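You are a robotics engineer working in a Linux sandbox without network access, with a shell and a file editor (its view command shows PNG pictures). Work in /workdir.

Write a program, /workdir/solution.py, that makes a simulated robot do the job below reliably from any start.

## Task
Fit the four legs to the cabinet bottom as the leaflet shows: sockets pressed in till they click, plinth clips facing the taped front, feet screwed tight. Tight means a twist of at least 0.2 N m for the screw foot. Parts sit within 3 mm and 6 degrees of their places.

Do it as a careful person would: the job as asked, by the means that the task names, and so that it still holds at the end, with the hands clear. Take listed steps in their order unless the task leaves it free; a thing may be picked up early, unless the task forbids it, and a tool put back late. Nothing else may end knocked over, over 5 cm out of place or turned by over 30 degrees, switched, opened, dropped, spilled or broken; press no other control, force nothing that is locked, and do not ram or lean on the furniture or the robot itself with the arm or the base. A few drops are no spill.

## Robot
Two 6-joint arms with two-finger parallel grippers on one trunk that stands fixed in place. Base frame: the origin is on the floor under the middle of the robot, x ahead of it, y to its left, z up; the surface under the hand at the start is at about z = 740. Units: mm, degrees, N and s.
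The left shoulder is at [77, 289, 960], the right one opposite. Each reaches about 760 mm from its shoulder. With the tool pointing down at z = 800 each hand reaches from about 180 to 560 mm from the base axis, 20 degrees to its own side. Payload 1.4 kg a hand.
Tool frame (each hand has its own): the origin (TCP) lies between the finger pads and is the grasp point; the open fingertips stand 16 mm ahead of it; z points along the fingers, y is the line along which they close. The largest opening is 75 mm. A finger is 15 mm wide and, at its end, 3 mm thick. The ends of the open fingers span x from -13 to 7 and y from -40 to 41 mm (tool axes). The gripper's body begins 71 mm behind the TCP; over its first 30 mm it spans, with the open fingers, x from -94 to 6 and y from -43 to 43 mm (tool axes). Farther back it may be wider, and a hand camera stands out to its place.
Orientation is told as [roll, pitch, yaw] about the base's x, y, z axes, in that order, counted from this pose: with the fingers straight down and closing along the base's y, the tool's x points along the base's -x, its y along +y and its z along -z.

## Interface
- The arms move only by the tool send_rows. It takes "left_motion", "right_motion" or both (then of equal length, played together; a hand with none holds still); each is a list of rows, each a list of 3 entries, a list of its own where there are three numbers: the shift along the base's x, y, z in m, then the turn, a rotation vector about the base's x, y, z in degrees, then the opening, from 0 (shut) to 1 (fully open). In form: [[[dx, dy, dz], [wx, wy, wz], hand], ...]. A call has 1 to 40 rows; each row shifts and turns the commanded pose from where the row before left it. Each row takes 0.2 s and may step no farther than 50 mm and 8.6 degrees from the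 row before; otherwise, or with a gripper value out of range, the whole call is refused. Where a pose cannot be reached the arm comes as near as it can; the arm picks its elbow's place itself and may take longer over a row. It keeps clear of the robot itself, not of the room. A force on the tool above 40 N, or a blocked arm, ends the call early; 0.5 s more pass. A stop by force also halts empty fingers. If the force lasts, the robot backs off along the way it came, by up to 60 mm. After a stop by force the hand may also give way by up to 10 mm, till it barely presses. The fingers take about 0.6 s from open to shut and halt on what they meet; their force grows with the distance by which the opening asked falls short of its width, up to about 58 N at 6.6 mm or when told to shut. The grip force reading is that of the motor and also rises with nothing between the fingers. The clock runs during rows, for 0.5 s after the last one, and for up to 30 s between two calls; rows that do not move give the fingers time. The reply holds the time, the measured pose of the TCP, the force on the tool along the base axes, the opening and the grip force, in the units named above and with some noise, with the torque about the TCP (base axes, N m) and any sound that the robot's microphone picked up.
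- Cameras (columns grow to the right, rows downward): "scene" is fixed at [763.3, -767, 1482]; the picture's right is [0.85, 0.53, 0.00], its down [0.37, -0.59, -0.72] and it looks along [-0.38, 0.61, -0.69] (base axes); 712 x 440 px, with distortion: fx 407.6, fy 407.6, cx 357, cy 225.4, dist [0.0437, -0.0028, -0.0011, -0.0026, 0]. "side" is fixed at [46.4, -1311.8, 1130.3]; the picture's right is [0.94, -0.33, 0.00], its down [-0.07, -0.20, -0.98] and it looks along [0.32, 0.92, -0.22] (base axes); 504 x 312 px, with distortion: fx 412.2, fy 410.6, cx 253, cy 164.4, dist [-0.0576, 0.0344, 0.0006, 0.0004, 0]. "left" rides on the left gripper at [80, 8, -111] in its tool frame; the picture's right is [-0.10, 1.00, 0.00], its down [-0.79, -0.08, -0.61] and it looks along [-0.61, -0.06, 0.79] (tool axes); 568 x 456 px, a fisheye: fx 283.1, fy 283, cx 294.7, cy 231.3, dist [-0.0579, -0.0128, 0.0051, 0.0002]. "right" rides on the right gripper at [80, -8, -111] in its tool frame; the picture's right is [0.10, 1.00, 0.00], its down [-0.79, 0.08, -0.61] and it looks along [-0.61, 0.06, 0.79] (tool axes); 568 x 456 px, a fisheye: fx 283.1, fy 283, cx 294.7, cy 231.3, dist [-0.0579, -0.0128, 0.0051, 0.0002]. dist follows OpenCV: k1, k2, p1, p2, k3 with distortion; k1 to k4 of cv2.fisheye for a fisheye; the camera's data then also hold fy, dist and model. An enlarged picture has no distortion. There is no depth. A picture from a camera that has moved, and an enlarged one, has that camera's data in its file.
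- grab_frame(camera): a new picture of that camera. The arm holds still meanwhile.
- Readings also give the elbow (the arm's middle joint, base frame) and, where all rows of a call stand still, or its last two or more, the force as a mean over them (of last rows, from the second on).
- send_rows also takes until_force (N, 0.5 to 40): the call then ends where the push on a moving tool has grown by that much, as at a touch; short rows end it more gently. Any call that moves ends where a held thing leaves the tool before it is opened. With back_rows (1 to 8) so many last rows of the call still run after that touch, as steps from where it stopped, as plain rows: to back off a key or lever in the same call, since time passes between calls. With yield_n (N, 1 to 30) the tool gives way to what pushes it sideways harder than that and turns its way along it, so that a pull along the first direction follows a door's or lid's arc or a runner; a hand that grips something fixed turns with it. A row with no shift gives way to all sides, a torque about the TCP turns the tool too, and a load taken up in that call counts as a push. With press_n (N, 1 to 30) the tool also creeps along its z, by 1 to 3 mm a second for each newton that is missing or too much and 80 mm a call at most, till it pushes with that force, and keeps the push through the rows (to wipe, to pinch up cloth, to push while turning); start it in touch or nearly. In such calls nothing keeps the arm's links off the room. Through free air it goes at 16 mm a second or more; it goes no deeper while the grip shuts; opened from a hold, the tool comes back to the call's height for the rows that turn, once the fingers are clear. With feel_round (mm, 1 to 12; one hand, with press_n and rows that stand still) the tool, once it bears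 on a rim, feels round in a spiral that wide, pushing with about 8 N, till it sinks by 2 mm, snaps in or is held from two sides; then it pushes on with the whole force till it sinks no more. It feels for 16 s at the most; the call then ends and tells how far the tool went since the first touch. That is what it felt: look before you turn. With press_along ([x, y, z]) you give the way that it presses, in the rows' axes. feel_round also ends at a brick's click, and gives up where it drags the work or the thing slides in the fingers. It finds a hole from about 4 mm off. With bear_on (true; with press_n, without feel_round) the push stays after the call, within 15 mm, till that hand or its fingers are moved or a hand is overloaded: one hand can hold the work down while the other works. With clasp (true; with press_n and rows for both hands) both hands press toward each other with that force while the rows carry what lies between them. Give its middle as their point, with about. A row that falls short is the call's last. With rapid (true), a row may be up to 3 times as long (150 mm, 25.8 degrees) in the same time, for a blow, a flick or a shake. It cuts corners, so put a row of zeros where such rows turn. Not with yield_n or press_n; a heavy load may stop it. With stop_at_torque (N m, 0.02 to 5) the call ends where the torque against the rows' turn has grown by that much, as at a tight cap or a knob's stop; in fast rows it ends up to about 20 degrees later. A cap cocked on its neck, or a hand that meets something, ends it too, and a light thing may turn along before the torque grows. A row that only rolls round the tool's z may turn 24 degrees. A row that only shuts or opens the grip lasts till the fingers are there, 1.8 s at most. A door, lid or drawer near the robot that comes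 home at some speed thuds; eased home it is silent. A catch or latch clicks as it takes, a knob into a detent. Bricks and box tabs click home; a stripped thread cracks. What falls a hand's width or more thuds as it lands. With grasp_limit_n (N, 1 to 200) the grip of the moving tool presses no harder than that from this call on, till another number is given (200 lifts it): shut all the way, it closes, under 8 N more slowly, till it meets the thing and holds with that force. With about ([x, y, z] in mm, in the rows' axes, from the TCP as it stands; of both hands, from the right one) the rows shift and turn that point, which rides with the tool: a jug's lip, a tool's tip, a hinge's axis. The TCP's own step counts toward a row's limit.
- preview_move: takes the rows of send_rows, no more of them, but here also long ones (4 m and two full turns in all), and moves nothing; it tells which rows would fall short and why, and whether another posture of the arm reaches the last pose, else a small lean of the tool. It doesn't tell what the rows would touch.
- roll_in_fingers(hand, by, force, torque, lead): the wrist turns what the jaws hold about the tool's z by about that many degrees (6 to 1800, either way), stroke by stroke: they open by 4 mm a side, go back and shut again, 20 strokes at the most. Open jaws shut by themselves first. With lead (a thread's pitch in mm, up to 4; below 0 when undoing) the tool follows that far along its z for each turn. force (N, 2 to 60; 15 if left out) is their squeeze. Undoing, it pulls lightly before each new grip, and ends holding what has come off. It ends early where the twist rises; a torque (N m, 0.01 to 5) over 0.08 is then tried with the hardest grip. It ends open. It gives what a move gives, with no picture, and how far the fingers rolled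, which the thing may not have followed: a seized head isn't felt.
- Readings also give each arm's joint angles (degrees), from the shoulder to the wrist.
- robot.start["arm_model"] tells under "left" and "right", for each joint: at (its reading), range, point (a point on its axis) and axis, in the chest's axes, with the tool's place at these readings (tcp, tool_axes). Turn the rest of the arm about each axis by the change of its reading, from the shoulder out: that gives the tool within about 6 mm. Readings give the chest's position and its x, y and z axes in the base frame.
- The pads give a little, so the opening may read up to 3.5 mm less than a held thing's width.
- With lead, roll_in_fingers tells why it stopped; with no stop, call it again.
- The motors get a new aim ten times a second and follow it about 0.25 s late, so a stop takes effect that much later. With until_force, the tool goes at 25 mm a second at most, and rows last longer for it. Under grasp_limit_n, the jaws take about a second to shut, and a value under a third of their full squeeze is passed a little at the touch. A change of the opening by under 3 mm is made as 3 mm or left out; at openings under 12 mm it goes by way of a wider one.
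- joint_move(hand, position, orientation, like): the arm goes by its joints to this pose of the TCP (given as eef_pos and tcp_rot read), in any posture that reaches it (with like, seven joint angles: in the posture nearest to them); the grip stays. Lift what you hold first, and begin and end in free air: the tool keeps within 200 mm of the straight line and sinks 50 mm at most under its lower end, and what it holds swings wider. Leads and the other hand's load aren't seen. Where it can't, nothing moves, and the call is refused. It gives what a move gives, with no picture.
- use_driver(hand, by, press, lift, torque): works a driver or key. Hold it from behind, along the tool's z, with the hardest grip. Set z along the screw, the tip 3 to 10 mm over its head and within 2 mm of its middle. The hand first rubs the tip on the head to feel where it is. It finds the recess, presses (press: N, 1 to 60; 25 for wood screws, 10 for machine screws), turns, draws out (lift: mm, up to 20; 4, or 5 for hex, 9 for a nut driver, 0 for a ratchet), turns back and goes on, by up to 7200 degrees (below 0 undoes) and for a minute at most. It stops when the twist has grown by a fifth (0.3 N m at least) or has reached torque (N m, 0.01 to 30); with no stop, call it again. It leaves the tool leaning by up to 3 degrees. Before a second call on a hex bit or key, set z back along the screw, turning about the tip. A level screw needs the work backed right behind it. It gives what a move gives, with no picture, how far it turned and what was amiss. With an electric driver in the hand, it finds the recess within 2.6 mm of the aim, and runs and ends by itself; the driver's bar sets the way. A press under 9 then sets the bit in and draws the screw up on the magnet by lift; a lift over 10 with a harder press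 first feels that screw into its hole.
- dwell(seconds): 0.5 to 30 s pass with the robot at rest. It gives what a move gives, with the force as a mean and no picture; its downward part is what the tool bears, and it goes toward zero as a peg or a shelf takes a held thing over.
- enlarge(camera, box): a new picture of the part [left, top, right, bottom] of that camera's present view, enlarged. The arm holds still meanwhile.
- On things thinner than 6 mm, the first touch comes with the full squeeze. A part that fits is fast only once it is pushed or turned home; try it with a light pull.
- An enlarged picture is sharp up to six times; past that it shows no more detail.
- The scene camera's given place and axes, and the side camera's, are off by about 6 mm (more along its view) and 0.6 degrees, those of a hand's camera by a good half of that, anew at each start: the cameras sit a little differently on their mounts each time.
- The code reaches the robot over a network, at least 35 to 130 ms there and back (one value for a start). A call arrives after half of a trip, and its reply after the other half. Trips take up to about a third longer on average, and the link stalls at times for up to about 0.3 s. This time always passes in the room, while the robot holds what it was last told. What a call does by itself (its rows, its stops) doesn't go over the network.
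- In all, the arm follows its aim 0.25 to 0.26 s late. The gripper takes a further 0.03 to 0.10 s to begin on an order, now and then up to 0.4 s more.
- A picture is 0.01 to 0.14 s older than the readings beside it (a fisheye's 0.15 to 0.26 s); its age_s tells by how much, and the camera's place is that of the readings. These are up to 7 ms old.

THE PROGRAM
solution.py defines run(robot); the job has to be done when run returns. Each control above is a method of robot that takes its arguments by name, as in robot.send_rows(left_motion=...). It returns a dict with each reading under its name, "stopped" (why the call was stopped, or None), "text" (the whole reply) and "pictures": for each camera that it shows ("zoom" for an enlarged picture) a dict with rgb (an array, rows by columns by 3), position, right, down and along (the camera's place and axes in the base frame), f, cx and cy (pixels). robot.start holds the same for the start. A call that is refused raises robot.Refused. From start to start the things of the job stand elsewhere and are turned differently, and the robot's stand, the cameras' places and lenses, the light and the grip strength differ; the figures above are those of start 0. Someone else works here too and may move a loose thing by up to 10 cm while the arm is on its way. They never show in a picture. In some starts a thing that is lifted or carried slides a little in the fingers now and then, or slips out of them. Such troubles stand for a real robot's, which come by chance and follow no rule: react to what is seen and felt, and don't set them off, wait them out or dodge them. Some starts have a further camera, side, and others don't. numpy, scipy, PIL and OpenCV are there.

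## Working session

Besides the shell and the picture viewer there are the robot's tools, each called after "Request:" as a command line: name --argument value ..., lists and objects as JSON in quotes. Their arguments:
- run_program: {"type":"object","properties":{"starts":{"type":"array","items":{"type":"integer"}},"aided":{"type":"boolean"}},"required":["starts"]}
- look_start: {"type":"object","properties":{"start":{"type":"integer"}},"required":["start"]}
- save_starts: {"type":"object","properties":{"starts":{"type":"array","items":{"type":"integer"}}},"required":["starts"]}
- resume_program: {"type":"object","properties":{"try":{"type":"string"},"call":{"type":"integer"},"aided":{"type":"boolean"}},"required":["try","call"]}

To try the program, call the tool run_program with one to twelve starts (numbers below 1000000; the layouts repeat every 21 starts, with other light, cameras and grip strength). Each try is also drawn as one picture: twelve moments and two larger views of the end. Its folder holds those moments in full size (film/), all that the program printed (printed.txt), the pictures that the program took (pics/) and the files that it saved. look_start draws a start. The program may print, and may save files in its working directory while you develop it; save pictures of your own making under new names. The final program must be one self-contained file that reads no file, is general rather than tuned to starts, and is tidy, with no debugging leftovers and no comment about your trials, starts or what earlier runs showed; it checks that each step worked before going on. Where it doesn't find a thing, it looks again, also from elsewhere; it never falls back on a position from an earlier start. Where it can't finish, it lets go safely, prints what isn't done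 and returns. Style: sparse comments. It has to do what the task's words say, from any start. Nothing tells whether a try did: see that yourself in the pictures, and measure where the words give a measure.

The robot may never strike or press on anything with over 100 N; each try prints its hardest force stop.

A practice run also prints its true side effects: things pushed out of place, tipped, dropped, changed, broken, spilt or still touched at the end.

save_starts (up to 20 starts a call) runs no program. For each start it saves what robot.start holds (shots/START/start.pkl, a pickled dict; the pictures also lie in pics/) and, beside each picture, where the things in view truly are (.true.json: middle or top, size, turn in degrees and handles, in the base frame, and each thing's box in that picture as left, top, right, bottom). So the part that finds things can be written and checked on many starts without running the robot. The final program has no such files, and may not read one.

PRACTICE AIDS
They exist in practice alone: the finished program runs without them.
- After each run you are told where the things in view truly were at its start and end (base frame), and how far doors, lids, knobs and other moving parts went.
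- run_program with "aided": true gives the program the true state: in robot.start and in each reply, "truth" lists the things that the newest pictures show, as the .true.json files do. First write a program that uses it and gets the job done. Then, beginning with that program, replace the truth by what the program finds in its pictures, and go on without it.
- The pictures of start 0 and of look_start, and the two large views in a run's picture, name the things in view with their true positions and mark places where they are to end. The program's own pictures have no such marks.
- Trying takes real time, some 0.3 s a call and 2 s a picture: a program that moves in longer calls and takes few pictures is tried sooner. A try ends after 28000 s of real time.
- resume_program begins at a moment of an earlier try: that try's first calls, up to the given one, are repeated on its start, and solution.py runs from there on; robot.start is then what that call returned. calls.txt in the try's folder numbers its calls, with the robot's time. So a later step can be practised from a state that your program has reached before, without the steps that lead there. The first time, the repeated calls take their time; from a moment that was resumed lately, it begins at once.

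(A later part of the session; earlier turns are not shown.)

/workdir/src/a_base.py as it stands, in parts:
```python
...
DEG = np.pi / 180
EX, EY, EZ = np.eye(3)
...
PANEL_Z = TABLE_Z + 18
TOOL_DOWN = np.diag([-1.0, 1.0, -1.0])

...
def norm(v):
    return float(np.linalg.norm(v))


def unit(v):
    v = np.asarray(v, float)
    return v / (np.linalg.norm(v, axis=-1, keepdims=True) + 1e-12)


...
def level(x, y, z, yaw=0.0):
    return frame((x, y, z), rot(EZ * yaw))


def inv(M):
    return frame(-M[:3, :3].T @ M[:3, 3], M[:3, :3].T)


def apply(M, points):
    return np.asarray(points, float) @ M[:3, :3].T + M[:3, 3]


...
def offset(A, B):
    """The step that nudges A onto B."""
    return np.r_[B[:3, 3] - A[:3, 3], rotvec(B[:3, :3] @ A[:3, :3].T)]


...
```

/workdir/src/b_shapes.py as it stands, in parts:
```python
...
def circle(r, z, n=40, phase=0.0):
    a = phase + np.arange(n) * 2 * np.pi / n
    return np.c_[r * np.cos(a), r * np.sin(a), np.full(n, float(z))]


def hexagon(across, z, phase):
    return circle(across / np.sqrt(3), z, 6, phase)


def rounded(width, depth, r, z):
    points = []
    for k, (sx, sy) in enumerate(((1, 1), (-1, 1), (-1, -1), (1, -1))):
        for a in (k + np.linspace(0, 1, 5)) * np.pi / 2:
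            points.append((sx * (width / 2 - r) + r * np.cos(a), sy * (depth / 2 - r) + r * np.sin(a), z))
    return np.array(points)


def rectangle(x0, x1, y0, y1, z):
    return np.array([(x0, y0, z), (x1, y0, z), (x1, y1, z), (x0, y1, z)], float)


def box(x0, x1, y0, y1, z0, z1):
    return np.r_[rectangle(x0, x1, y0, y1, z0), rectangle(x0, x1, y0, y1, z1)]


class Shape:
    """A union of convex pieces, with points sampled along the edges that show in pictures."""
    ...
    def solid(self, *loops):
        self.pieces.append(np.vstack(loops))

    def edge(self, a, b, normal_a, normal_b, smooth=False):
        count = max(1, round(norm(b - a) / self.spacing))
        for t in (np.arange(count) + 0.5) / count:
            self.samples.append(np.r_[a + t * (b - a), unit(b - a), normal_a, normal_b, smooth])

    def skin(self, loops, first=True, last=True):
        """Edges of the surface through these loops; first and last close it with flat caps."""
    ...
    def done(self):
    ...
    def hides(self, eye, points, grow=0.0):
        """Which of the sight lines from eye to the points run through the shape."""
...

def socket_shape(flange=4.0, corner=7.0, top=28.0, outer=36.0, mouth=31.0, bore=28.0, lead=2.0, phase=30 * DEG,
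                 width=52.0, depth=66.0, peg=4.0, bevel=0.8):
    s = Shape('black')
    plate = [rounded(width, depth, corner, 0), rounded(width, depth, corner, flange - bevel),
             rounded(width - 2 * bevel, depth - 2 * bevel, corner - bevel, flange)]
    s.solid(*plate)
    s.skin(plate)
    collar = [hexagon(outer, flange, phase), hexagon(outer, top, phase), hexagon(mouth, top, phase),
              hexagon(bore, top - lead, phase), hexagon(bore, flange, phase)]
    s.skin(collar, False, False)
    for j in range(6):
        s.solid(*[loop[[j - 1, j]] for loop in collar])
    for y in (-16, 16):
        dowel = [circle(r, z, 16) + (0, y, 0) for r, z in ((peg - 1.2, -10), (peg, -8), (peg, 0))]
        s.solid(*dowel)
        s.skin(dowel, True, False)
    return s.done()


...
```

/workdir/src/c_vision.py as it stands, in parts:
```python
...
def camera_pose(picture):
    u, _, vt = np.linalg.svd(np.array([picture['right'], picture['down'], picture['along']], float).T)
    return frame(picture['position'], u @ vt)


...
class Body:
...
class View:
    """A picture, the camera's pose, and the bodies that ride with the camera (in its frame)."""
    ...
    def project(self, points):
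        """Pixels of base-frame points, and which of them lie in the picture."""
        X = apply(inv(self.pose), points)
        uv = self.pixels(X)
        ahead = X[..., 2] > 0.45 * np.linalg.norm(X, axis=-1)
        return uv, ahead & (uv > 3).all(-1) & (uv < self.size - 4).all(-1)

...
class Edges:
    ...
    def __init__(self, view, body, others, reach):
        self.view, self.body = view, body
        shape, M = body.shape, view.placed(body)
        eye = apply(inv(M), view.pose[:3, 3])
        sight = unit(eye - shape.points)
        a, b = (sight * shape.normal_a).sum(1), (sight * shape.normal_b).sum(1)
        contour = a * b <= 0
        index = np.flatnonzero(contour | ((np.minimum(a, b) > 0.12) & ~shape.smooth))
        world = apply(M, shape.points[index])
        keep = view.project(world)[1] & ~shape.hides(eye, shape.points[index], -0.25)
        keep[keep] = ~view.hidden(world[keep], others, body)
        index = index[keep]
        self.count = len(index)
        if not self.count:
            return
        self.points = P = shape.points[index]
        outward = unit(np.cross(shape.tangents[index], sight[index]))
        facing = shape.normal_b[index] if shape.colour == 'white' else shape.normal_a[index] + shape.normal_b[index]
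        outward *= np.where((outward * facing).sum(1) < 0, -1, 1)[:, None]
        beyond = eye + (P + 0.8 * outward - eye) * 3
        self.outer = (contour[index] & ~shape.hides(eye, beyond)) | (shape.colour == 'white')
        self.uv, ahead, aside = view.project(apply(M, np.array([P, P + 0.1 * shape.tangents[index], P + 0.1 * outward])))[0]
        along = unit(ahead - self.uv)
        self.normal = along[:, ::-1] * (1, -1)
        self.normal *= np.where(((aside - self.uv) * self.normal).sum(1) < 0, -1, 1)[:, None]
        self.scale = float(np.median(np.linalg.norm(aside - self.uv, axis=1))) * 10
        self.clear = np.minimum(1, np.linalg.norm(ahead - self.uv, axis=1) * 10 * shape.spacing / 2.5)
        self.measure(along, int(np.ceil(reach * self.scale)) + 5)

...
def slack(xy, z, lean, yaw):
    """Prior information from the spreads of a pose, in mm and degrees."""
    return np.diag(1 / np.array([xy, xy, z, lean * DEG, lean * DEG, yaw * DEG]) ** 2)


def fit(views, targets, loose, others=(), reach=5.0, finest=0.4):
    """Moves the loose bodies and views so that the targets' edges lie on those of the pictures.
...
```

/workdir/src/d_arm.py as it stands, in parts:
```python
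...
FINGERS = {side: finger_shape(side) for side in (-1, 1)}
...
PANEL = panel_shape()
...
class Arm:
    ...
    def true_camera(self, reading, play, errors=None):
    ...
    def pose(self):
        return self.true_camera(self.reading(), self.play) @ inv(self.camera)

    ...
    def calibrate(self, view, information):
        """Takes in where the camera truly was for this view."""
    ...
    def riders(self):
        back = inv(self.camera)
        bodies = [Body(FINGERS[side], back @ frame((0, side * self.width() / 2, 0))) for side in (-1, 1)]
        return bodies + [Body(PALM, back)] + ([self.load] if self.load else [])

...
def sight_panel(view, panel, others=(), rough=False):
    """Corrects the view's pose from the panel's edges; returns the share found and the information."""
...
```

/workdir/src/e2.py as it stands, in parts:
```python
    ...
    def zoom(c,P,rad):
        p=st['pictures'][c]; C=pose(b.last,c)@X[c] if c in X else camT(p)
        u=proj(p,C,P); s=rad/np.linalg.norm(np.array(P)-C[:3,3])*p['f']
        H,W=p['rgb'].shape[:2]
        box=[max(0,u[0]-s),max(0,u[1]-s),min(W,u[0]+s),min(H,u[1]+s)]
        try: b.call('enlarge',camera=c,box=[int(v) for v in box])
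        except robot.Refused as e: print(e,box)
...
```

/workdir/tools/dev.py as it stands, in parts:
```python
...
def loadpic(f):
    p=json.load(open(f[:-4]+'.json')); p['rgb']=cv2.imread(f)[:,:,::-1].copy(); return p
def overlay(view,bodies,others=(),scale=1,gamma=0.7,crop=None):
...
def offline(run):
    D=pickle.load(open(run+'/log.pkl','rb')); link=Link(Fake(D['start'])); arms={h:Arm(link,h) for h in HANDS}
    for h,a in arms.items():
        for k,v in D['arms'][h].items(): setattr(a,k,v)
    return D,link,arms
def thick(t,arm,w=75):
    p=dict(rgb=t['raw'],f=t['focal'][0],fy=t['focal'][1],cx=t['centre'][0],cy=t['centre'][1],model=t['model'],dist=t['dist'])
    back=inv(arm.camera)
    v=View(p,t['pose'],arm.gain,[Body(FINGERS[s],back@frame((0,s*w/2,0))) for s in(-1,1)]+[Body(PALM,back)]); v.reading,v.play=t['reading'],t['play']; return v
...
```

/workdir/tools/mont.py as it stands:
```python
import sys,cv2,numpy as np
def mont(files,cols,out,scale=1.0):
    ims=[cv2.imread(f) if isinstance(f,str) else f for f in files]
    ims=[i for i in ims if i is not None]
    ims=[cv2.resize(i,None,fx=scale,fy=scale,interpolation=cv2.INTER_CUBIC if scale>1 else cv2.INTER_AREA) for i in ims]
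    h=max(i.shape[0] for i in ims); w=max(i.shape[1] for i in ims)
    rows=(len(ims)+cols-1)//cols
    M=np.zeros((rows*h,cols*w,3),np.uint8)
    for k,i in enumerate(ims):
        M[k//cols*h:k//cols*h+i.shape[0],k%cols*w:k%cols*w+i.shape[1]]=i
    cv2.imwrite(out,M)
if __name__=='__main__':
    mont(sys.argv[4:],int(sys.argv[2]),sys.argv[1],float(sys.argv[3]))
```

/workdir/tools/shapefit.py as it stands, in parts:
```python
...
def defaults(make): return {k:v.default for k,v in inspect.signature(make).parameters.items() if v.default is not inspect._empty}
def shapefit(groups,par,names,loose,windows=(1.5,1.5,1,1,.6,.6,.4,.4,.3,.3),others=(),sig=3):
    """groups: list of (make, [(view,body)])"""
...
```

View /workdir/v/a.png

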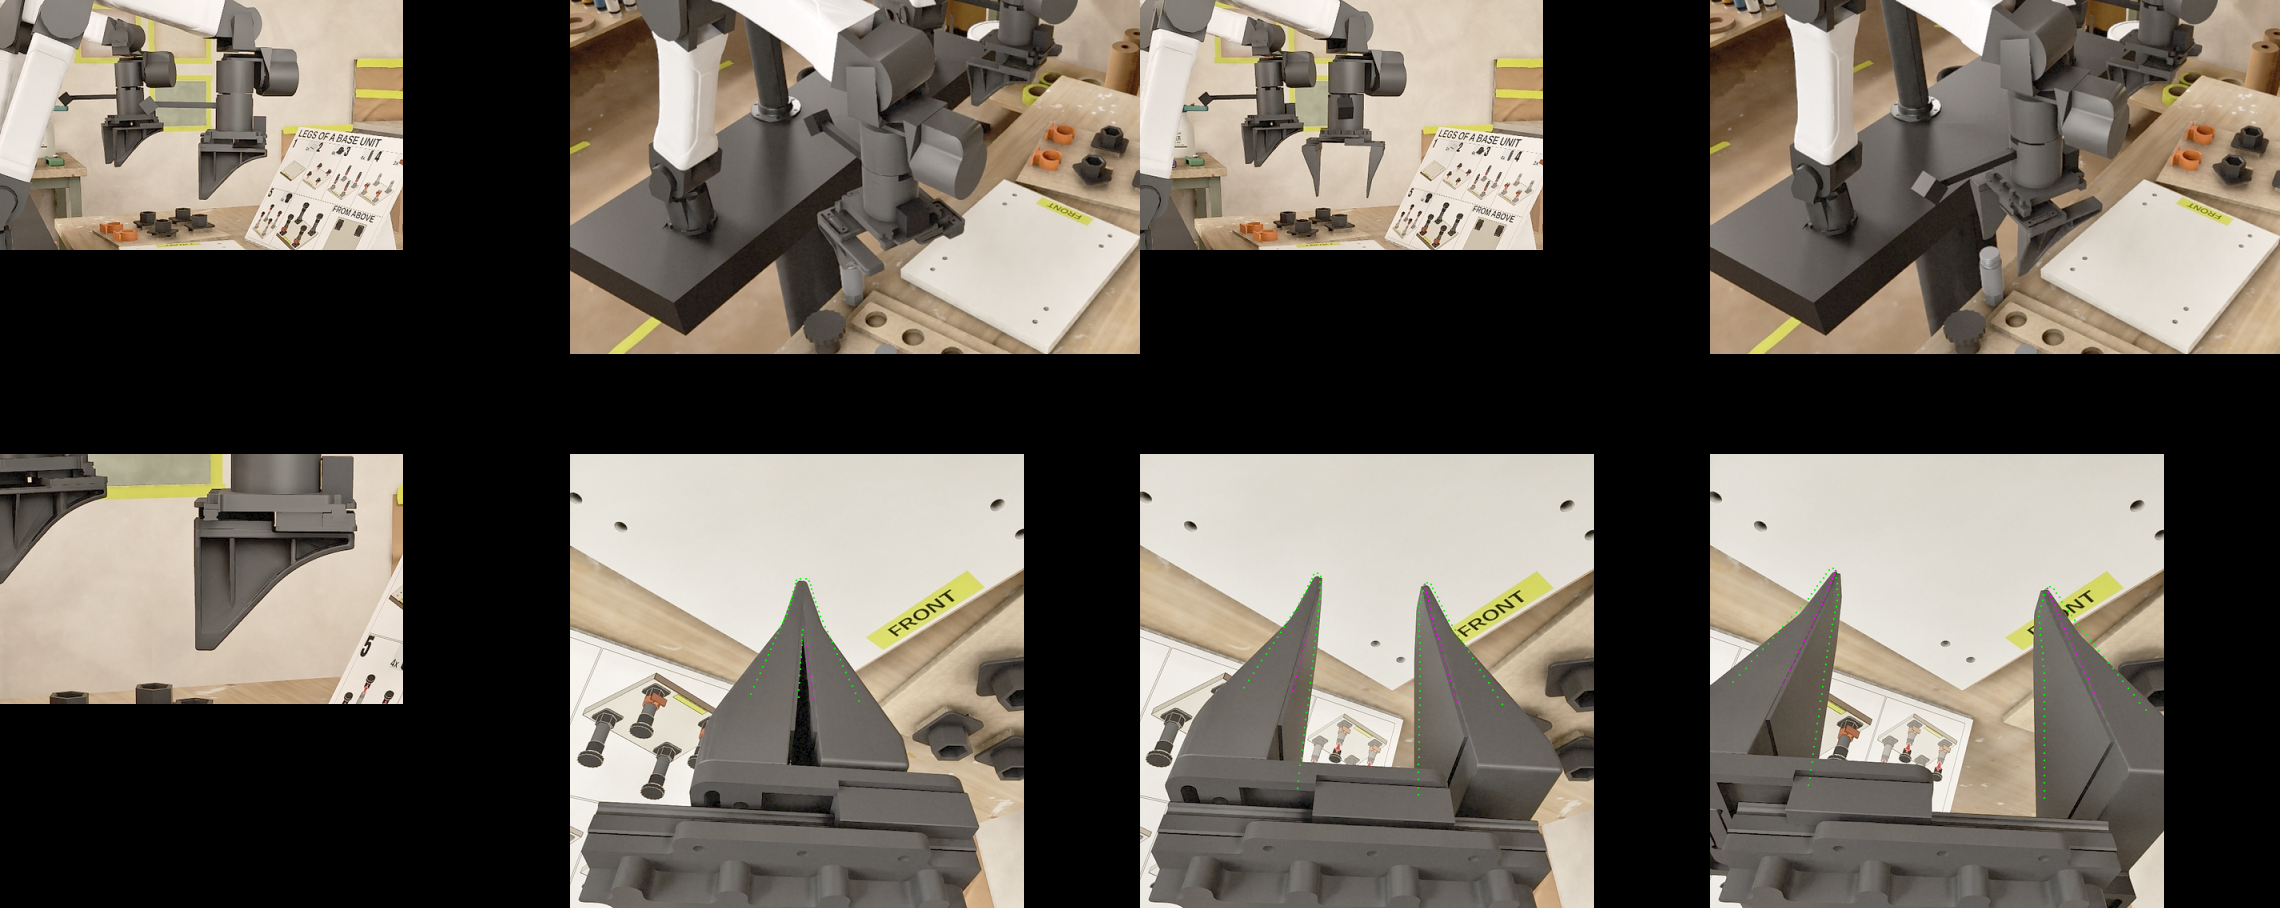

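```bash
cd /workdir && cat > tools/f4.py <<'E'
exec(open('/workdir/tools/cal3.py').read().split("if __name__")[0])
D,link,arms=offline('runs/006_start0')
W=D['panel']@inv(level(453,1,758,175*DEG))
log=pickle.load(open('runs/005_start0/log.pkl','rb')); f=sorted(glob.glob('runs/005_start0/pics/*zoom.png'))
k=0; ims=[]
for n,kw,r,_ in log:
    if n=='send_rows': last=r
    if n=='enlarge':
        if k in (0,2,4):
            p=loadpic(f[k]); v=View(p,camera_pose(p)); a=arms['right']; M=inv(W)@a.true_camera(kin0.pose(last,'right'),np.zeros(3))@inv(a.camera)
            s=3; im=cv2.resize((255*(v.raw[:,:,::-1]/255.)**.55).astype(np.uint8),None,fx=s,fy=s,interpolation=cv2.INTER_CUBIC)
            print(k,last['right_gripper_width'],apply(inv(M),v.pose[:3,3]),v.focal)
            P=lambda q: tuple(np.rint((v.project(apply(M,q))[0]+.5)*s-.5).astype(int).tolist())
            if k!=2:
                for x in range(-100,21,20): cv2.line(im,P((x,-39,20)),P((x,-39,-120)),(0,255,0) if x else (0,0,255),1)
                for z in range(-120,21,20): cv2.line(im,P((-100,-39,z)),P((20,-39,z)),(0,255,0) if z else (0,0,255),1)
            else:
                for y in range(-60,61,20): cv2.line(im,P((7,y,20)),P((7,y,-120)),(0,255,0) if y else (0,0,255),1)
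                for z in range(-120,21,20): cv2.line(im,P((7,-60,z)),P((7,60,z)),(0,255,0) if z else (0,0,255),1)
            c=P((-40 if k!=2 else 0,0,-60 if k==4 else -110)); h=450
            ims.append(cv2.getRectSubPix(im,(760,900),c))
        k+=1
mont(ims[1:],2,'v/a.png')
E
python3 tools/f4.py
```

```text
0 75.0 [  -73.66 -1068.58  -140.9 ] [866.1 866.1]
2 75.0 [1056.9   -88.3  -143.78] [866.1 866.1]
4 0.0 [  -68.34 -1072.18  -133.09] [2098.2 2098.2]
```

View /workdir/v/a.png

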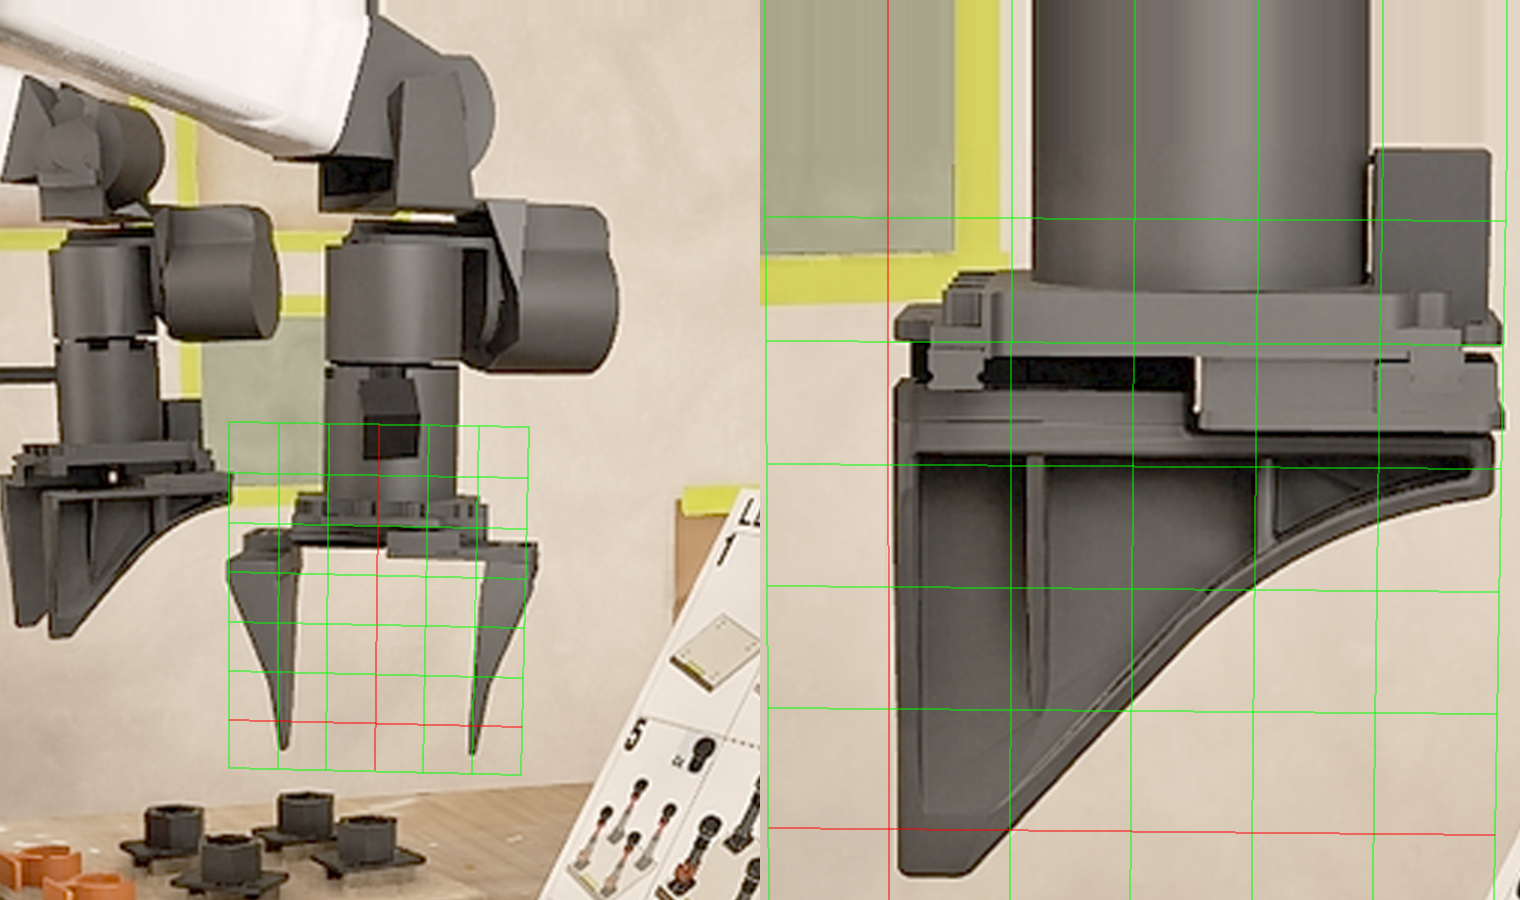

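```bash
cd /workdir && cat > tools/f5.py <<'E'
exec(open('/workdir/tools/dev.py').read())
exec(open('/workdir/tools/shapefit.py').read())
V=pickle.load(open('v/close.pkl','rb'))
def mk(side,half):
  def make(t0=2.4,t1=3.6,t2=6.0,t3=9.,t4=15.,t5=22.,r0=0.,r1=0.,r2=0.,r3=.6,r4=1.5,r5=2.2,a0=-6.,a1=-12.6,a2=-24.5,a3=-34.,a4=-53.,x0=6.5,x1=6.7):
    s=Shape('black',1.5)
    sec=[(16,a0,x0,r0,t0),(8,a1,x1,r1,t1),(-5,a2,x1,r2,t2),(-15,a3,x1,r3,t3),(-32.6,a4,x1,r4,t4),(-48.7,-85,x1,r5,t5)]
    loops=[rectangle(a,b,*sorted((side*(c+half),side*(d+half))),z) for z,a,b,c,d in sec[::-1]]
    for pair in zip(loops,loops[1:]): s.solid(*pair)
    s.skin(loops,False,True); return s.done()
  return make
par=defaults(mk(1,0)); hand=Body(None,inv(inv(V[5].M)@V[5].C))
groups=[]; vs=V[5:10]
class Alias:
    def __init__(s): s.shape=None
    pose=property(lambda s:hand.pose)
# treat hand as fixed world; one shared loose view pose
class Cam:
    pose=inv(V[5].M)@V[5].C
cam=Cam(); p0=cam.pose.copy()
class V2(View):
    pose=property(lambda s:cam.pose)
    __hash__=lambda s:hash(cam)
    __eq__=lambda s,o:o is cam or isinstance(o,V2)
bodies=[]
for v,w in zip(vs,(0,18.75,37.5,56.25,75)):
    v.riders=[]; del v.__dict__['pose']; v.__class__=V2; bs=[]
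    for side in (-1,1):
        b=Body(None,np.eye(4)); bs.append(b)
        if w>10: groups.append((mk(side,w/2),[(v,b)]))
        b.shape=mk(side,w/2)()
    bodies.append(bs)
par=shapefit(groups,par,[k for k in par if k not in('x1','r1')],{cam:slack(3,3,.35,.35)},(1.5,1,1,.6,.6,.4,.4,.3,.3),sig=1.5)
print(offset(p0,cam.pose)*[1,1,1,57,57,57])
for bs,w in zip(bodies,(0,18.75,37.5,56.25,75)):
    for b,side in zip(bs,(-1,1)): b.shape=mk(side,w/2)(**par)
mont([overlay(v,bs,scale=2,gamma=.5)[200:900] for v,bs in list(zip(vs,bodies))[::2]][:3],1,'v/a.png')
E
python3 tools/f5.py
```

```text
medres 0.45 px t0=2.83(0.09) t1=4.28(0.07) t2=6.31(0.06) t3=8.88(0.09) t4=16.23(0.12) t5=22.77(0.15) r0=0.02(0.05) r2=0.47(0.06) r3=1.01(0.06) r4=3.14(0.06) r5=4.13(0.07) a0=-4.38(0.44) a1=-12.41(0.31) a2=-24.08(0.40) a3=-32.98(0.39) a4=-53.48(0.43) x0=6.67(0.15)
[ 3.78  0.71 -6.94  0.24  0.42  0.38]
```

View /workdir/v/a.png

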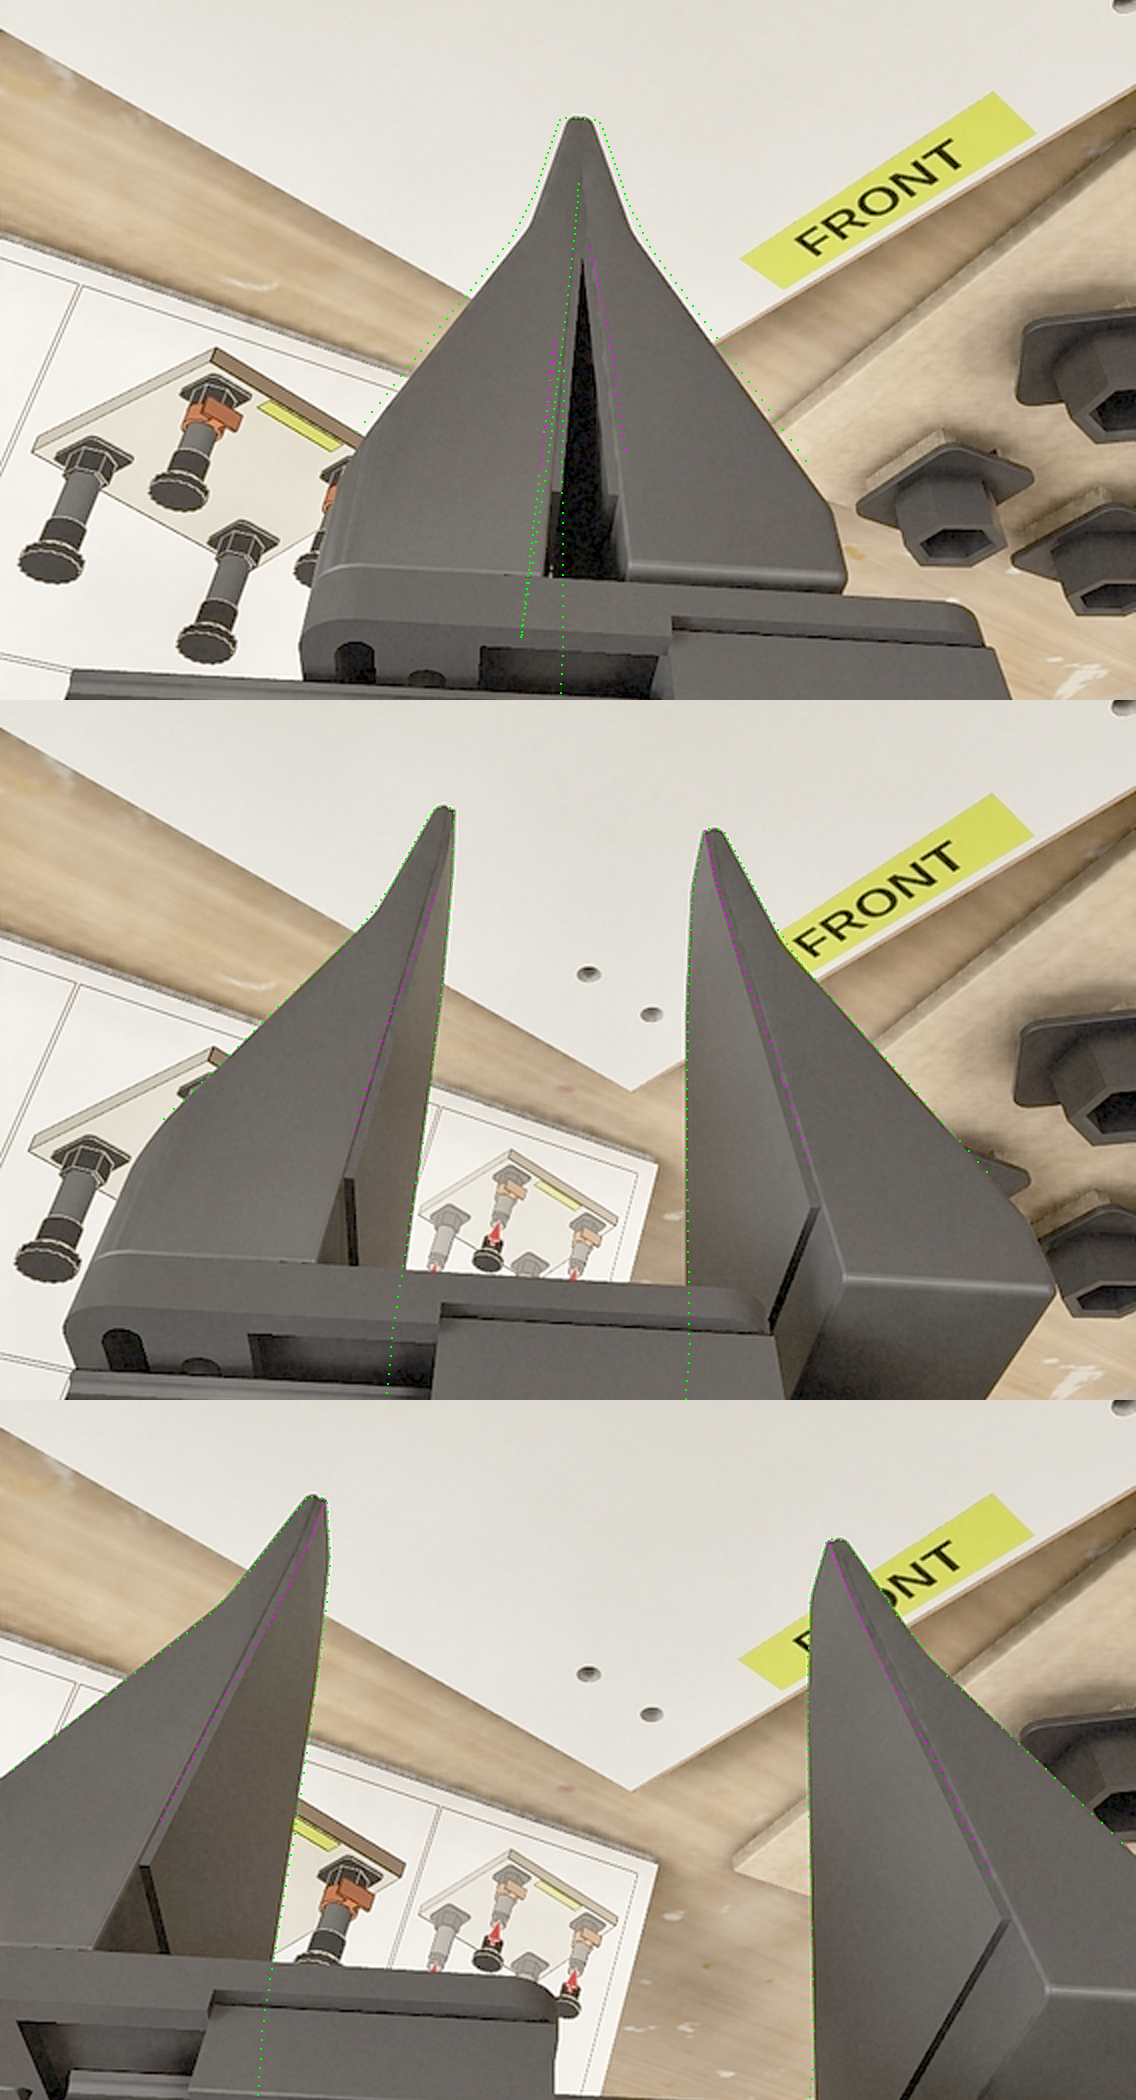

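```bash
cd /workdir && python3 - <<'E'
s=open('src/b_shapes.py').read()
i=s.index('def socket_shape')
s=s[:i]+'''def socket_shape():
    """Origin under the flange; the dowels lie along y."""
    s = Shape('black')
    plate = [rounded(52, 66, 7.8, 0), rounded(52, 66, 7.8, 2.8), rounded(51.2, 65.2, 7.4, 3.2)]
    s.solid(*plate)
    s.skin(plate)
    collar = [hexagon(38.1, 3.2), hexagon(38.1, 27), hexagon(29.8, 27), hexagon(26.8, 25.5), hexagon(26.8, 3.2)]
    s.skin(collar, False, False)
    for j in range(6):
        s.solid(*[loop[[j - 1, j]] for loop in collar])
    for y in (-16, 16):
        dowel = [circle(r, z, 16) + (0, y, 0) for r, z in ((2.8, -10), (3.8, -8.5), (3.8, 0))]
        s.solid(*dowel)
        s.skin(dowel, True, False)
    return s.done()


def tube_shape():
    """Origin at the hexagonal end."""
    s = Shape('grey')
    spigot = [hexagon(23.4, 0), hexagon(26.1, 1.5), hexagon(26.1, 24.5)]
    s.solid(*spigot)
    s.skin(spigot, True, False)
    s.solid(circle(16, 24.5, 20), circle(16, 78, 20))
    s.solid(circle(14, 78, 20), circle(14, 96, 20))
    s.skin([circle(16, 24.5), circle(16, 78), circle(14.1, 78), circle(14.1, 94), circle(13.1, 96)])
    return s.done()


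def foot_shape():
    """Origin at the mouth of the neck."""
    s = Shape('black')
    profile = [(18.7, 0), (18.7, 27), (27.8, 34), (28.6, 34), (28.6, 44)]
    for i in (0, 1, 3):
        s.solid(circle(*profile[i], 20), circle(*profile[i + 1], 20))
    s.skin([circle(r, z) for r, z in profile])
    return s.done()


def clip_shape():
    """Origin under the middle of the ring; the plate faces -y."""
    s = Shape('orange')
    wall = np.array([(16.7, 0), (20.7, 0), (20.7, 20), (16.7, 20)])
    loops = [np.c_[wall[:, 0] * np.cos(a), wall[:, 0] * np.sin(a), wall[:, 1]] for a in np.linspace(420, 120, 31) * DEG]
    s.skin(loops)
    for i in range(0, 30, 3):
        s.solid(loops[i], loops[i + 1], loops[i + 2], loops[i + 3])
    for x, y0, y1 in ((7, -28, -18), (21.9, -31.9, -27.9)):
        s.solid(box(-x, x, y0, y1, 0, 20))
        s.skin([rectangle(-x, x, y0, y1, 0), rectangle(-x, x, y0, y1, 20)])
    return s.done()


def panel_shape():
    """Origin in the middle of the top; the tape lies toward -y."""
    s = Shape('white', 6.0)
    s.solid(box(-132, 132, -150, 150, -18, 0))
    outlines = [rectangle(-132, 132, -149, 150, 0), rectangle(-50, 50, -144, -120, 0)[::-1]]
    for (x, y), d in itertools.product(LEGS, (-16, 16)):
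        outlines.append(circle(4, 0, 16)[::-1] + (x, y + d, 0))
    for loop in outlines:
        for a, b in zip(loop, np.roll(loop, -1, 0)):
            s.edge(a, b, EZ, unit(np.cross(b - a, EZ)))
    return s.done()


def finger_shape(side):
    """One finger in tool axes, with its pad in the plane y = 0."""
    s = Shape('black')
    sections = [(-72, -94, 4, 28), (-49, -94, 4.1, 23), (-32.6, -53.5, 3.1, 16.2), (-15, -33, 1, 8.9), (-5, -24, 0.5, 6.3),
                (8, -12.4, 0, 4.3), (16, -4.6, 0, 2.8)]
    loops = [rectangle(x, 6.7, *sorted((side * inner, side * outer)), z) for z, x, inner, outer in sections]
    for pair in zip(loops, loops[1:]):
        s.solid(*pair)
    s.skin(loops[2:], False, True)
    return s.done()


def palm_shape():
    s = Shape()
    s.solid(box(-96, 8, -45, 45, -85, -59))
    s.solid(box(-94, -70, -25, 25, -110, -85))
    s.solid(circle(31, -85, 12) - EX * 44, circle(31, -200, 12) - EX * 44)
    return s.done()


'''
s=s.replace('''def hexagon(across, z, phase):
    return circle(across / np.sqrt(3), z, 6, phase)''','''def hexagon(across, z):
    """Two of the flats face along x."""
    return circle(across / np.sqrt(3), z, 6, 30 * DEG)''')
open('src/b_shapes.py','w').write(s)
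s=open('src/a_base.py').read()
s=s.replace("TOOL_DOWN =","LEGS = [(-92, -104), (92, -104), (-92, 104), (92, 104)]\nTOOL_DOWN =")
open('src/a_base.py','w').write(s)
E
cat > tools/f6.py <<'E'
exec(open('/workdir/tools/dev.py').read())
def both(w):
    s=Shape('black')
    for side in(-1,1):
        f=FINGERS[side]; d=EY*side*w/2
        s.pieces+=[p+d for p in f.pieces]; s.samples+=[np.r_[x[:3]+d,x[3:]] for x in f.samples]
    return s.done()
B=both(75); R=[]
for s in (0,1,4,5,7,8,11,13,14,17,18,19):
    D,link,arms=offline(f'runs/006_start{s}')
    for h,a in arms.items():
        b=Body(B,inv(a.mount)); vs=[]
        for k,t,sh,H in D['out'][h][:12:2]:
            v=thick(t,a); v.riders=[b,v.riders[2]]; vs.append(v)
        p0=b.pose; sh,_=fit(vs,[b],{b:slack(6,8,.05,.05)},reach=8)
        d=-offset(p0,b.pose)[:3]; R.append(np.r_[d,a.errors[6:9]])
        print(s,h,'%.2f'%sh[b],d,a.errors[6:9],a.errors[9:12]/DEG)
R=np.array(R); print(R.mean(0),R.std(0),(R[:,:3]-R[:,3:]).mean(0),(R[:,:3]-R[:,3:]).std(0))
E
python3 tools/f6.py
```

```text
0 left 0.76 [-3.84 -1.33 -7.23] [-3.62  0.39 -8.69] [-0.01 -0.    0.03]
0 right 0.79 [ 0.27 -0.7  -7.65] [ 0.5   0.65 -8.84] [-0.15 -0.17 -0.08]
1 left 0.72 [ 1.61 -1.94  7.24] [1.08 1.95 4.89] [0.32 0.42 0.29]
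1 right 0.86 [ 0.74 -1.34  9.32] [-0.52  1.47  7.99] [0.06 0.36 0.33]
4 left 0.76 [0.62 1.49 4.69] [1.33 3.45 2.84] [ 0.01 -0.14 -0.11]
4 right 0.93 [-2.69 -2.24  5.94] [-2.55  0.09  4.03] [ 0.06 -0.02  0.07]
5 left 0.88 [ 2.24 -0.22  2.83] [2.93 2.05 1.16] [ 0.16 -0.2  -0.24]
5 right 0.94 [-0.97 -0.46  1.02] [-0.97  1.07  0.14] [0.1  0.11 0.11]
7 left 0.83 [-2.36 -0.36 -1.53] [-2.56  1.6  -3.34] [-0.19  0.21  0.21]
7 right 0.85 [-1.14 -1.89  3.9 ] [-0.77 -0.66  3.18] [-0.02 -0.03 -0.01]
8 left 0.86 [-0.19  0.58 -2.94] [-0.29  3.27 -4.77] [0.   0.05 0.02]
8 right 0.93 [-0.55 -4.66 -0.38] [-0.51 -3.44 -1.78] [-0.12  0.08  0.09]
11 left 0.73 [ 2.   -0.05 -5.33] [ 1.67  1.34 -6.52] [-0.23  0.23  0.12]
11 right 0.89 [ 1.51 -5.98  3.9 ] [ 1.34 -4.31  2.59] [-0.16  0.25  0.22]
13 left 0.78 [ 3.6  -0.34 -1.36] [ 4.08  1.89 -3.11] [-0.04 -0.08 -0.09]
13 right 0.91 [ 0.73 -1.82 -1.05] [ 0.79 -0.35 -1.65] [0.02 0.12 0.06]
14 left 0.75 [5.29 2.2  6.29] [5.47 3.59 4.81] [-0.24  0.02 -0.11]
14 right 0.88 [-2.67  4.4   6.46] [-2.5  10.26  0.91] [-0.5  -0.07  0.01]
17 left 0.66 [ 1.61 -2.16 -2.98] [ 1.74  1.4  -4.79] [0.39 0.05 0.01]
17 right 0.80 [ 2.69 -2.03  0.3 ] [ 3.38 -0.45 -0.97] [-0.02 -0.04 -0.1 ]
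18 left 0.72 [ 4.61 -1.65 -3.71] [ 5.65  1.08 -5.3 ] [ 0.18 -0.19 -0.27]
18 right 0.78 [-4.46  0.1   8.16] [-3.17  3.39  6.21] [ 0.28 -0.44 -0.27]
19 left 0.85 [1.49 0.77 2.72] [1.87 3.08 0.93] [ 0.01 -0.06 -0.03]
19 right 0.91 [ 2.15 -1.58  4.49] [ 1.88 -0.05  2.73] [-0.15  0.07  0.01]
[ 0.51 -0.88  1.38  0.68  1.36 -0.31] [2.46 2.04 4.75 2.5  2.67 4.55] [-0.16 -2.25  1.69] [0.52 1.05 0.9 ]
```

```bash
cd /workdir && cat > tools/p1.py <<'E'
exec(open('/workdir/tools/dev.py').read())
ims=[]; allsh=[]
for s in (0,1,4,5,7,8,11,13,14,17,18,19):
    D,link,arms=offline(f'runs/006_start{s}'); pan=Body(PANEL,D['panel'])
    for h,a in arms.items():
        shs=[sh for k,t,sh,H in D['out'][h] if k=='cal']; print(s,h,np.array(shs))
        for k,t,sh,H in D['out'][h]:
            if k=='cal' and sh<.8: ims.append((sh,s,h,overlay(thick(t,a),[pan],gamma=.8)))
print([(round(x[0],2),x[1],x[2]) for x in ims[::max(1,len(ims)//8)][:8]])
mont([x[3] for x in ims[::max(1,len(ims)//8)][:8]],4,'v/a.png',.85)
E
python3 tools/p1.py
```

```text
0 left [0.97 0.94 0.91 0.95 0.98 0.92 0.98 0.99 0.97 0.94 0.98 0.96]
0 right [0.91 0.84 0.83 0.85 0.78 0.8  0.85 0.85 0.88 0.98 0.92 0.91]
1 left [0.96 0.97 0.96 0.89 0.98 0.98 0.98 0.92 0.96 0.92 0.96 0.96]
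1 right [0.95 0.84 0.68 0.91 0.97 0.98 0.98 0.94 0.91 0.84 0.69 0.82]
4 left [0.94 0.96 0.98 0.98 0.94 0.96 0.8  0.94 0.9  0.98 0.97 0.97]
4 right [0.96 0.8  0.96 0.68 0.96 0.88 0.68 0.95 0.97 0.98 0.91 0.98]
5 left [0.95 0.9  0.92 0.94 0.98 0.93 0.98 0.9  0.93 0.94 0.93 0.84]
5 right [0.94 0.98 0.92 0.97 0.97 0.95 0.91 0.98 0.87 0.96 0.97 0.98]
7 left [0.98 0.94 0.96 0.96 0.94 0.97 0.95 0.97 0.94 0.95 0.97 0.96]
7 right [0.97 0.98 0.73 0.95 0.76 0.76 0.77 0.7  0.96 0.96 0.87 0.98]
8 left [0.93 0.91 0.87 0.94 0.89 0.95 0.98 0.94 0.9  0.91 0.97 0.87]
8 right [0.98 0.94 0.91 0.93 0.9  0.98 0.95 0.92 0.98 0.98 0.9  0.97]
11 left [0.99 0.98 0.92 0.95 0.96 0.99 0.96 0.9  0.95 0.88 0.95 0.98]
11 right [0.74 0.98 0.91 0.74 0.88 0.74 0.78 0.81 0.71 0.98 0.98 0.98]
13 left [0.98 0.97 0.97 0.96 0.94 0.98 0.98 0.98 0.98 0.99 0.96 0.81]
13 right [0.82 0.96 0.91 0.61 0.83 0.76 0.79 0.79 0.67 0.95 0.99 0.96]
14 left [0.95 0.87 0.88 0.93 0.88 0.88 0.94 0.98 0.79 0.92 0.97 0.97]
14 right [0.9  0.88 0.96 0.81 0.69 0.68 0.63 0.79 0.91 0.98 0.98 0.63]
17 left [0.99 0.97 0.98 0.96 0.98 0.96 0.97 0.98 0.97 0.96 0.98 0.94]
17 right [0.96 0.93 0.76 0.96 0.66 0.69 0.69 0.73 0.98 0.92 0.97 0.99]
18 left [0.98 0.98 0.96 0.98 0.97 0.94 0.98 0.97 0.96 0.98 0.97 0.99]
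18 right [0.97 0.7  0.7  0.95 0.98 0.98 0.95 0.98 0.76 0.96 0.63 0.82]
19 left [0.99 0.98 0.96 0.97 0.99 0.99 0.98 0.98 0.98 0.98 0.95 0.98]
19 right [0.92 0.93 0.75 0.79 0.98 0.89 0.9  0.96 0.98 0.84 0.84 0.79]
[(np.float64(0.78), 0, 'right'), (np.float64(0.68), 4, 'right'), (np.float64(0.76), 7, 'right'), (np.float64(0.74), 11, 'right'), (np.float64(0.61), 13, 'right'), (np.float64(0.67), 13, 'right'), (np.float64(0.63), 14, 'right'), (np.float64(0.66), 17, 'right')]
```

View /workdir/v/a.png

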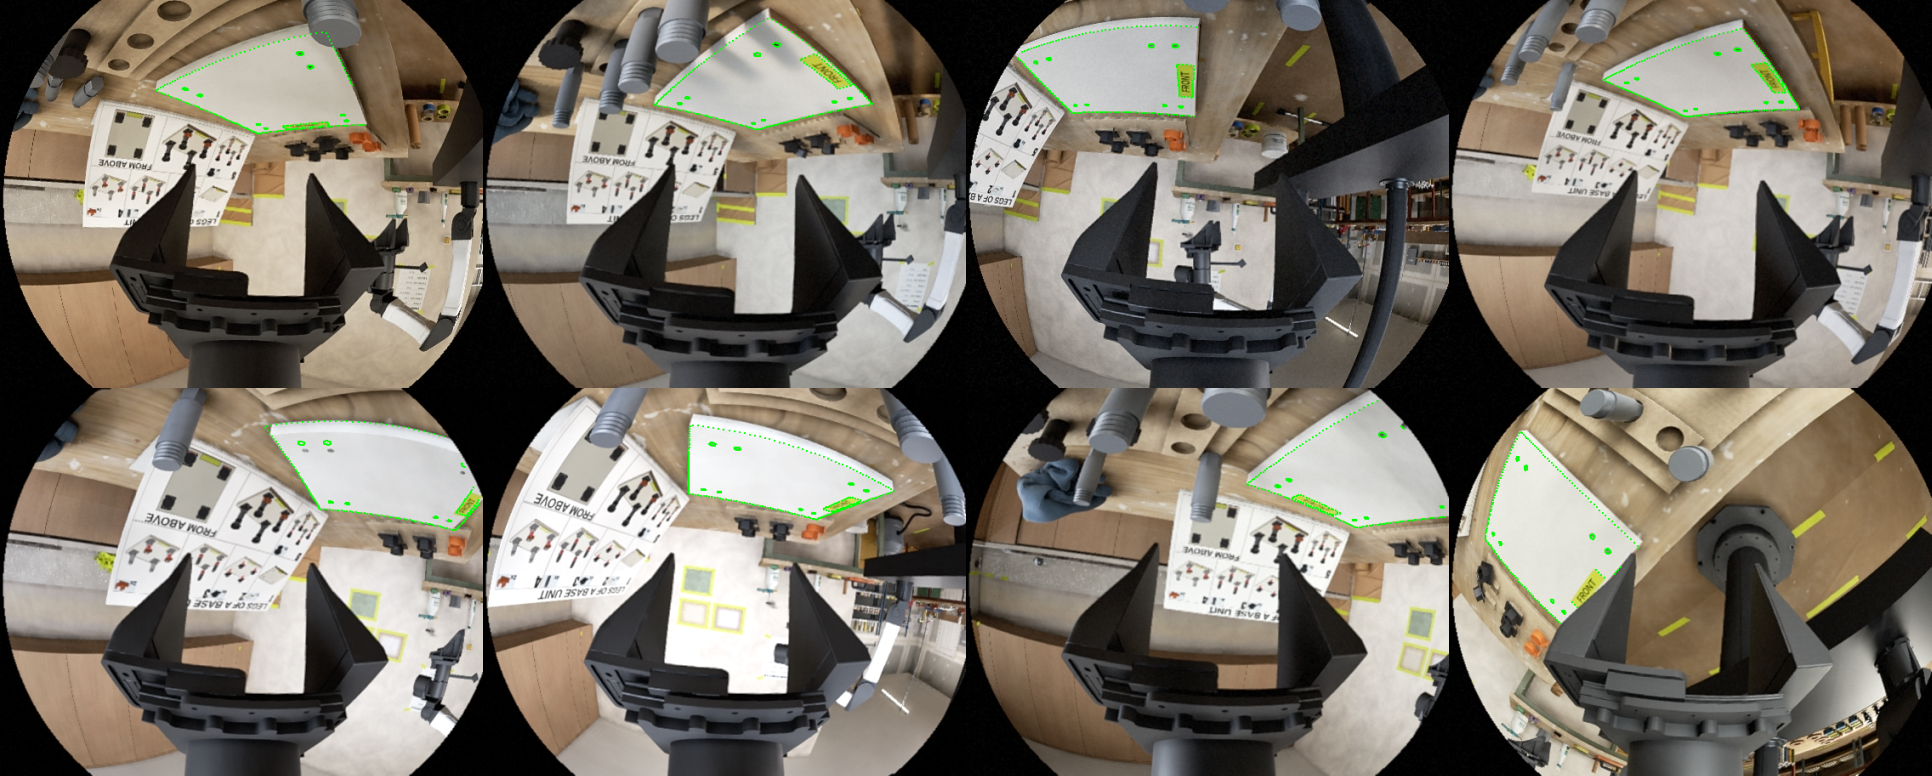

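```bash
cd /workdir && python3 - <<'E'
s=open('src/b_shapes.py').read()
a=s.index("    outlines = [rectangle(-132, 132, -149"); b=s.index("def finger_shape")
s=s[:a]+'''    top = rectangle(-132, 132, -149, 150, 0)
    for a, b in zip(top, np.roll(top, -1, 0)):
        outward = unit(np.cross(b - a, EZ))
        s.edge(a, b, EZ, outward)
        s.edge(a - 18 * EZ, b - 18 * EZ, outward, -EZ)
    holes = [circle(4, 0, 16) + (x, y + d, 0) for (x, y), d in itertools.product(LEGS, (-16, 16))]
    for loop in [rectangle(-50, 50, -144, -120, 0)] + holes:
        for a, b in zip(loop, np.roll(loop, -1, 0)):
            s.edge(a, b, EZ, unit(EZ - 0.01 * unit(np.cross(b - a, EZ))))
    return s.done()


'''+s[b:]
open('src/b_shapes.py','w').write(s)
s=open('src/c_vision.py').read()
s=s.replace('''        facing = shape.normal_b[index] if shape.colour == 'white' else shape.normal_a[index] + shape.normal_b[index]
        outward *= np.where((outward * facing).sum(1) < 0, -1, 1)[:, None]
        beyond = eye + (P + 0.8 * outward - eye) * 3
        self.outer = (contour[index] & ~shape.hides(eye, beyond)) | (shape.colour == 'white')
''','''        first, second = shape.normal_a[index], shape.normal_b[index]
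        facing = second - first if shape.colour == 'white' else first + second
        outward *= np.where((outward * facing).sum(1) < 0, -1, 1)[:, None]
        self.outer = contour[index] & ~shape.hides(eye, eye + (P + 0.8 * outward - eye) * 3)
        if shape.colour == 'white':
            self.outer = (second[:, 2] > 0.5) | (self.outer & (first[:, 2] > 0.5))
''')
open('src/c_vision.py','w').write(s)
E
cat > tools/p2.py <<'E'
exec(open('/workdir/tools/dev.py').read())
ims=[]
for s in (1,4,7,11,13,14,17,18):
    D,link,arms=offline(f'runs/006_start{s}'); pan=Body(PANEL,D['panel'])
    for h,a in list(arms.items())[1:]:
        shs=[];ms=[]; a.errors=0*a.errors
        for i,(k,t,sh,H) in enumerate(D['out'][h][:12]):
            v=thick(t,a)
            if i: v.pose=a.true_camera(v.reading,v.play)
            sh,H=sight_panel(v,pan); shs.append(sh); ims.append((sh,overlay(v,[pan],gamma=.8)))
            if sh>.75: a.calibrate(v,H)
        ms=[offset(a.true_camera(r,p)@inv(a.camera),C@inv(a.camera)) for r,p,C,L in a.sights]
        print(s,h,np.array(shs),np.linalg.norm(np.array(ms)[:,:3],axis=1).round(1),a.errors[6:9])
ims.sort(key=lambda x:x[0]); mont([x[1] for x in ims[:4]],4,'v/a.png',.85)
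E
python3 tools/p2.py
```

```text
1 right [0.97 0.97 0.73 0.82 0.95 0.7  0.98 0.96 0.96 0.78 0.72 0.88] [1.  1.  0.7 0.1 0.6 1.  1.3 3.5 1. ] [-0.55  1.43  7.65]
4 right [0.97 0.91 0.94 0.66 0.96 0.87 0.72 0.97 0.95 0.97 0.97 0.97] [0.6 1.7 0.6 0.4 0.8 0.4 0.2 0.4 1.1 0.2] [-2.55 -0.27  4.09]
7 right [0.97 0.97 0.75 0.97 0.87 0.85 0.88 0.54 0.95 0.98 0.98 0.98] [0.6 0.9 1.3 1.2 0.5 0.8 1.3 0.6 0.5 0.2 0.4] [-0.79 -0.51  2.79]
11 right [0.65 0.97 0.87 0.82 0.91 0.84 0.92 0.97 0.83 0.98 0.98 0.97] [1.1 1.2 0.4 3.2 1.1 1.  2.3 1.5 0.7 1.2 0.7] [ 1.29 -4.84  2.74]
13 right [0.72 0.9  0.81 0.91 0.94 0.88 0.93 0.98 0.76 0.98 0.98 0.98] [1.7 3.4 0.4 0.6 0.5 1.  1.1 1.  0.8 0.7 2.1] [ 0.77 -0.53 -2.22]
14 right [0.91 0.89 0.96 0.3  0.77 0.75 0.72 0.65 0.94 0.98 0.98 0.55] [7.6 0.6 0.2 0.8 0.5 0.8 0.3 0.7] [-2.56  7.05  3.35]
17 right [0.96 0.86 0.8  0.97 0.82 0.73 0.8  0.8  0.97 0.83 0.98 0.98] [0.6 4.6 1.4 1.  0.9 0.9 0.5 1.1 4.2 0.5 0.4] [ 3.37 -0.54 -1.14]
18 right [0.97 0.78 0.74 0.92 0.98 0.97 0.98 0.97 0.84 0.98 0.68 0.96] [0.6 3.8 0.6 0.2 0.2 0.2 0.6 1.1 0.8 1. ] [-3.13  3.19  6.29]
```

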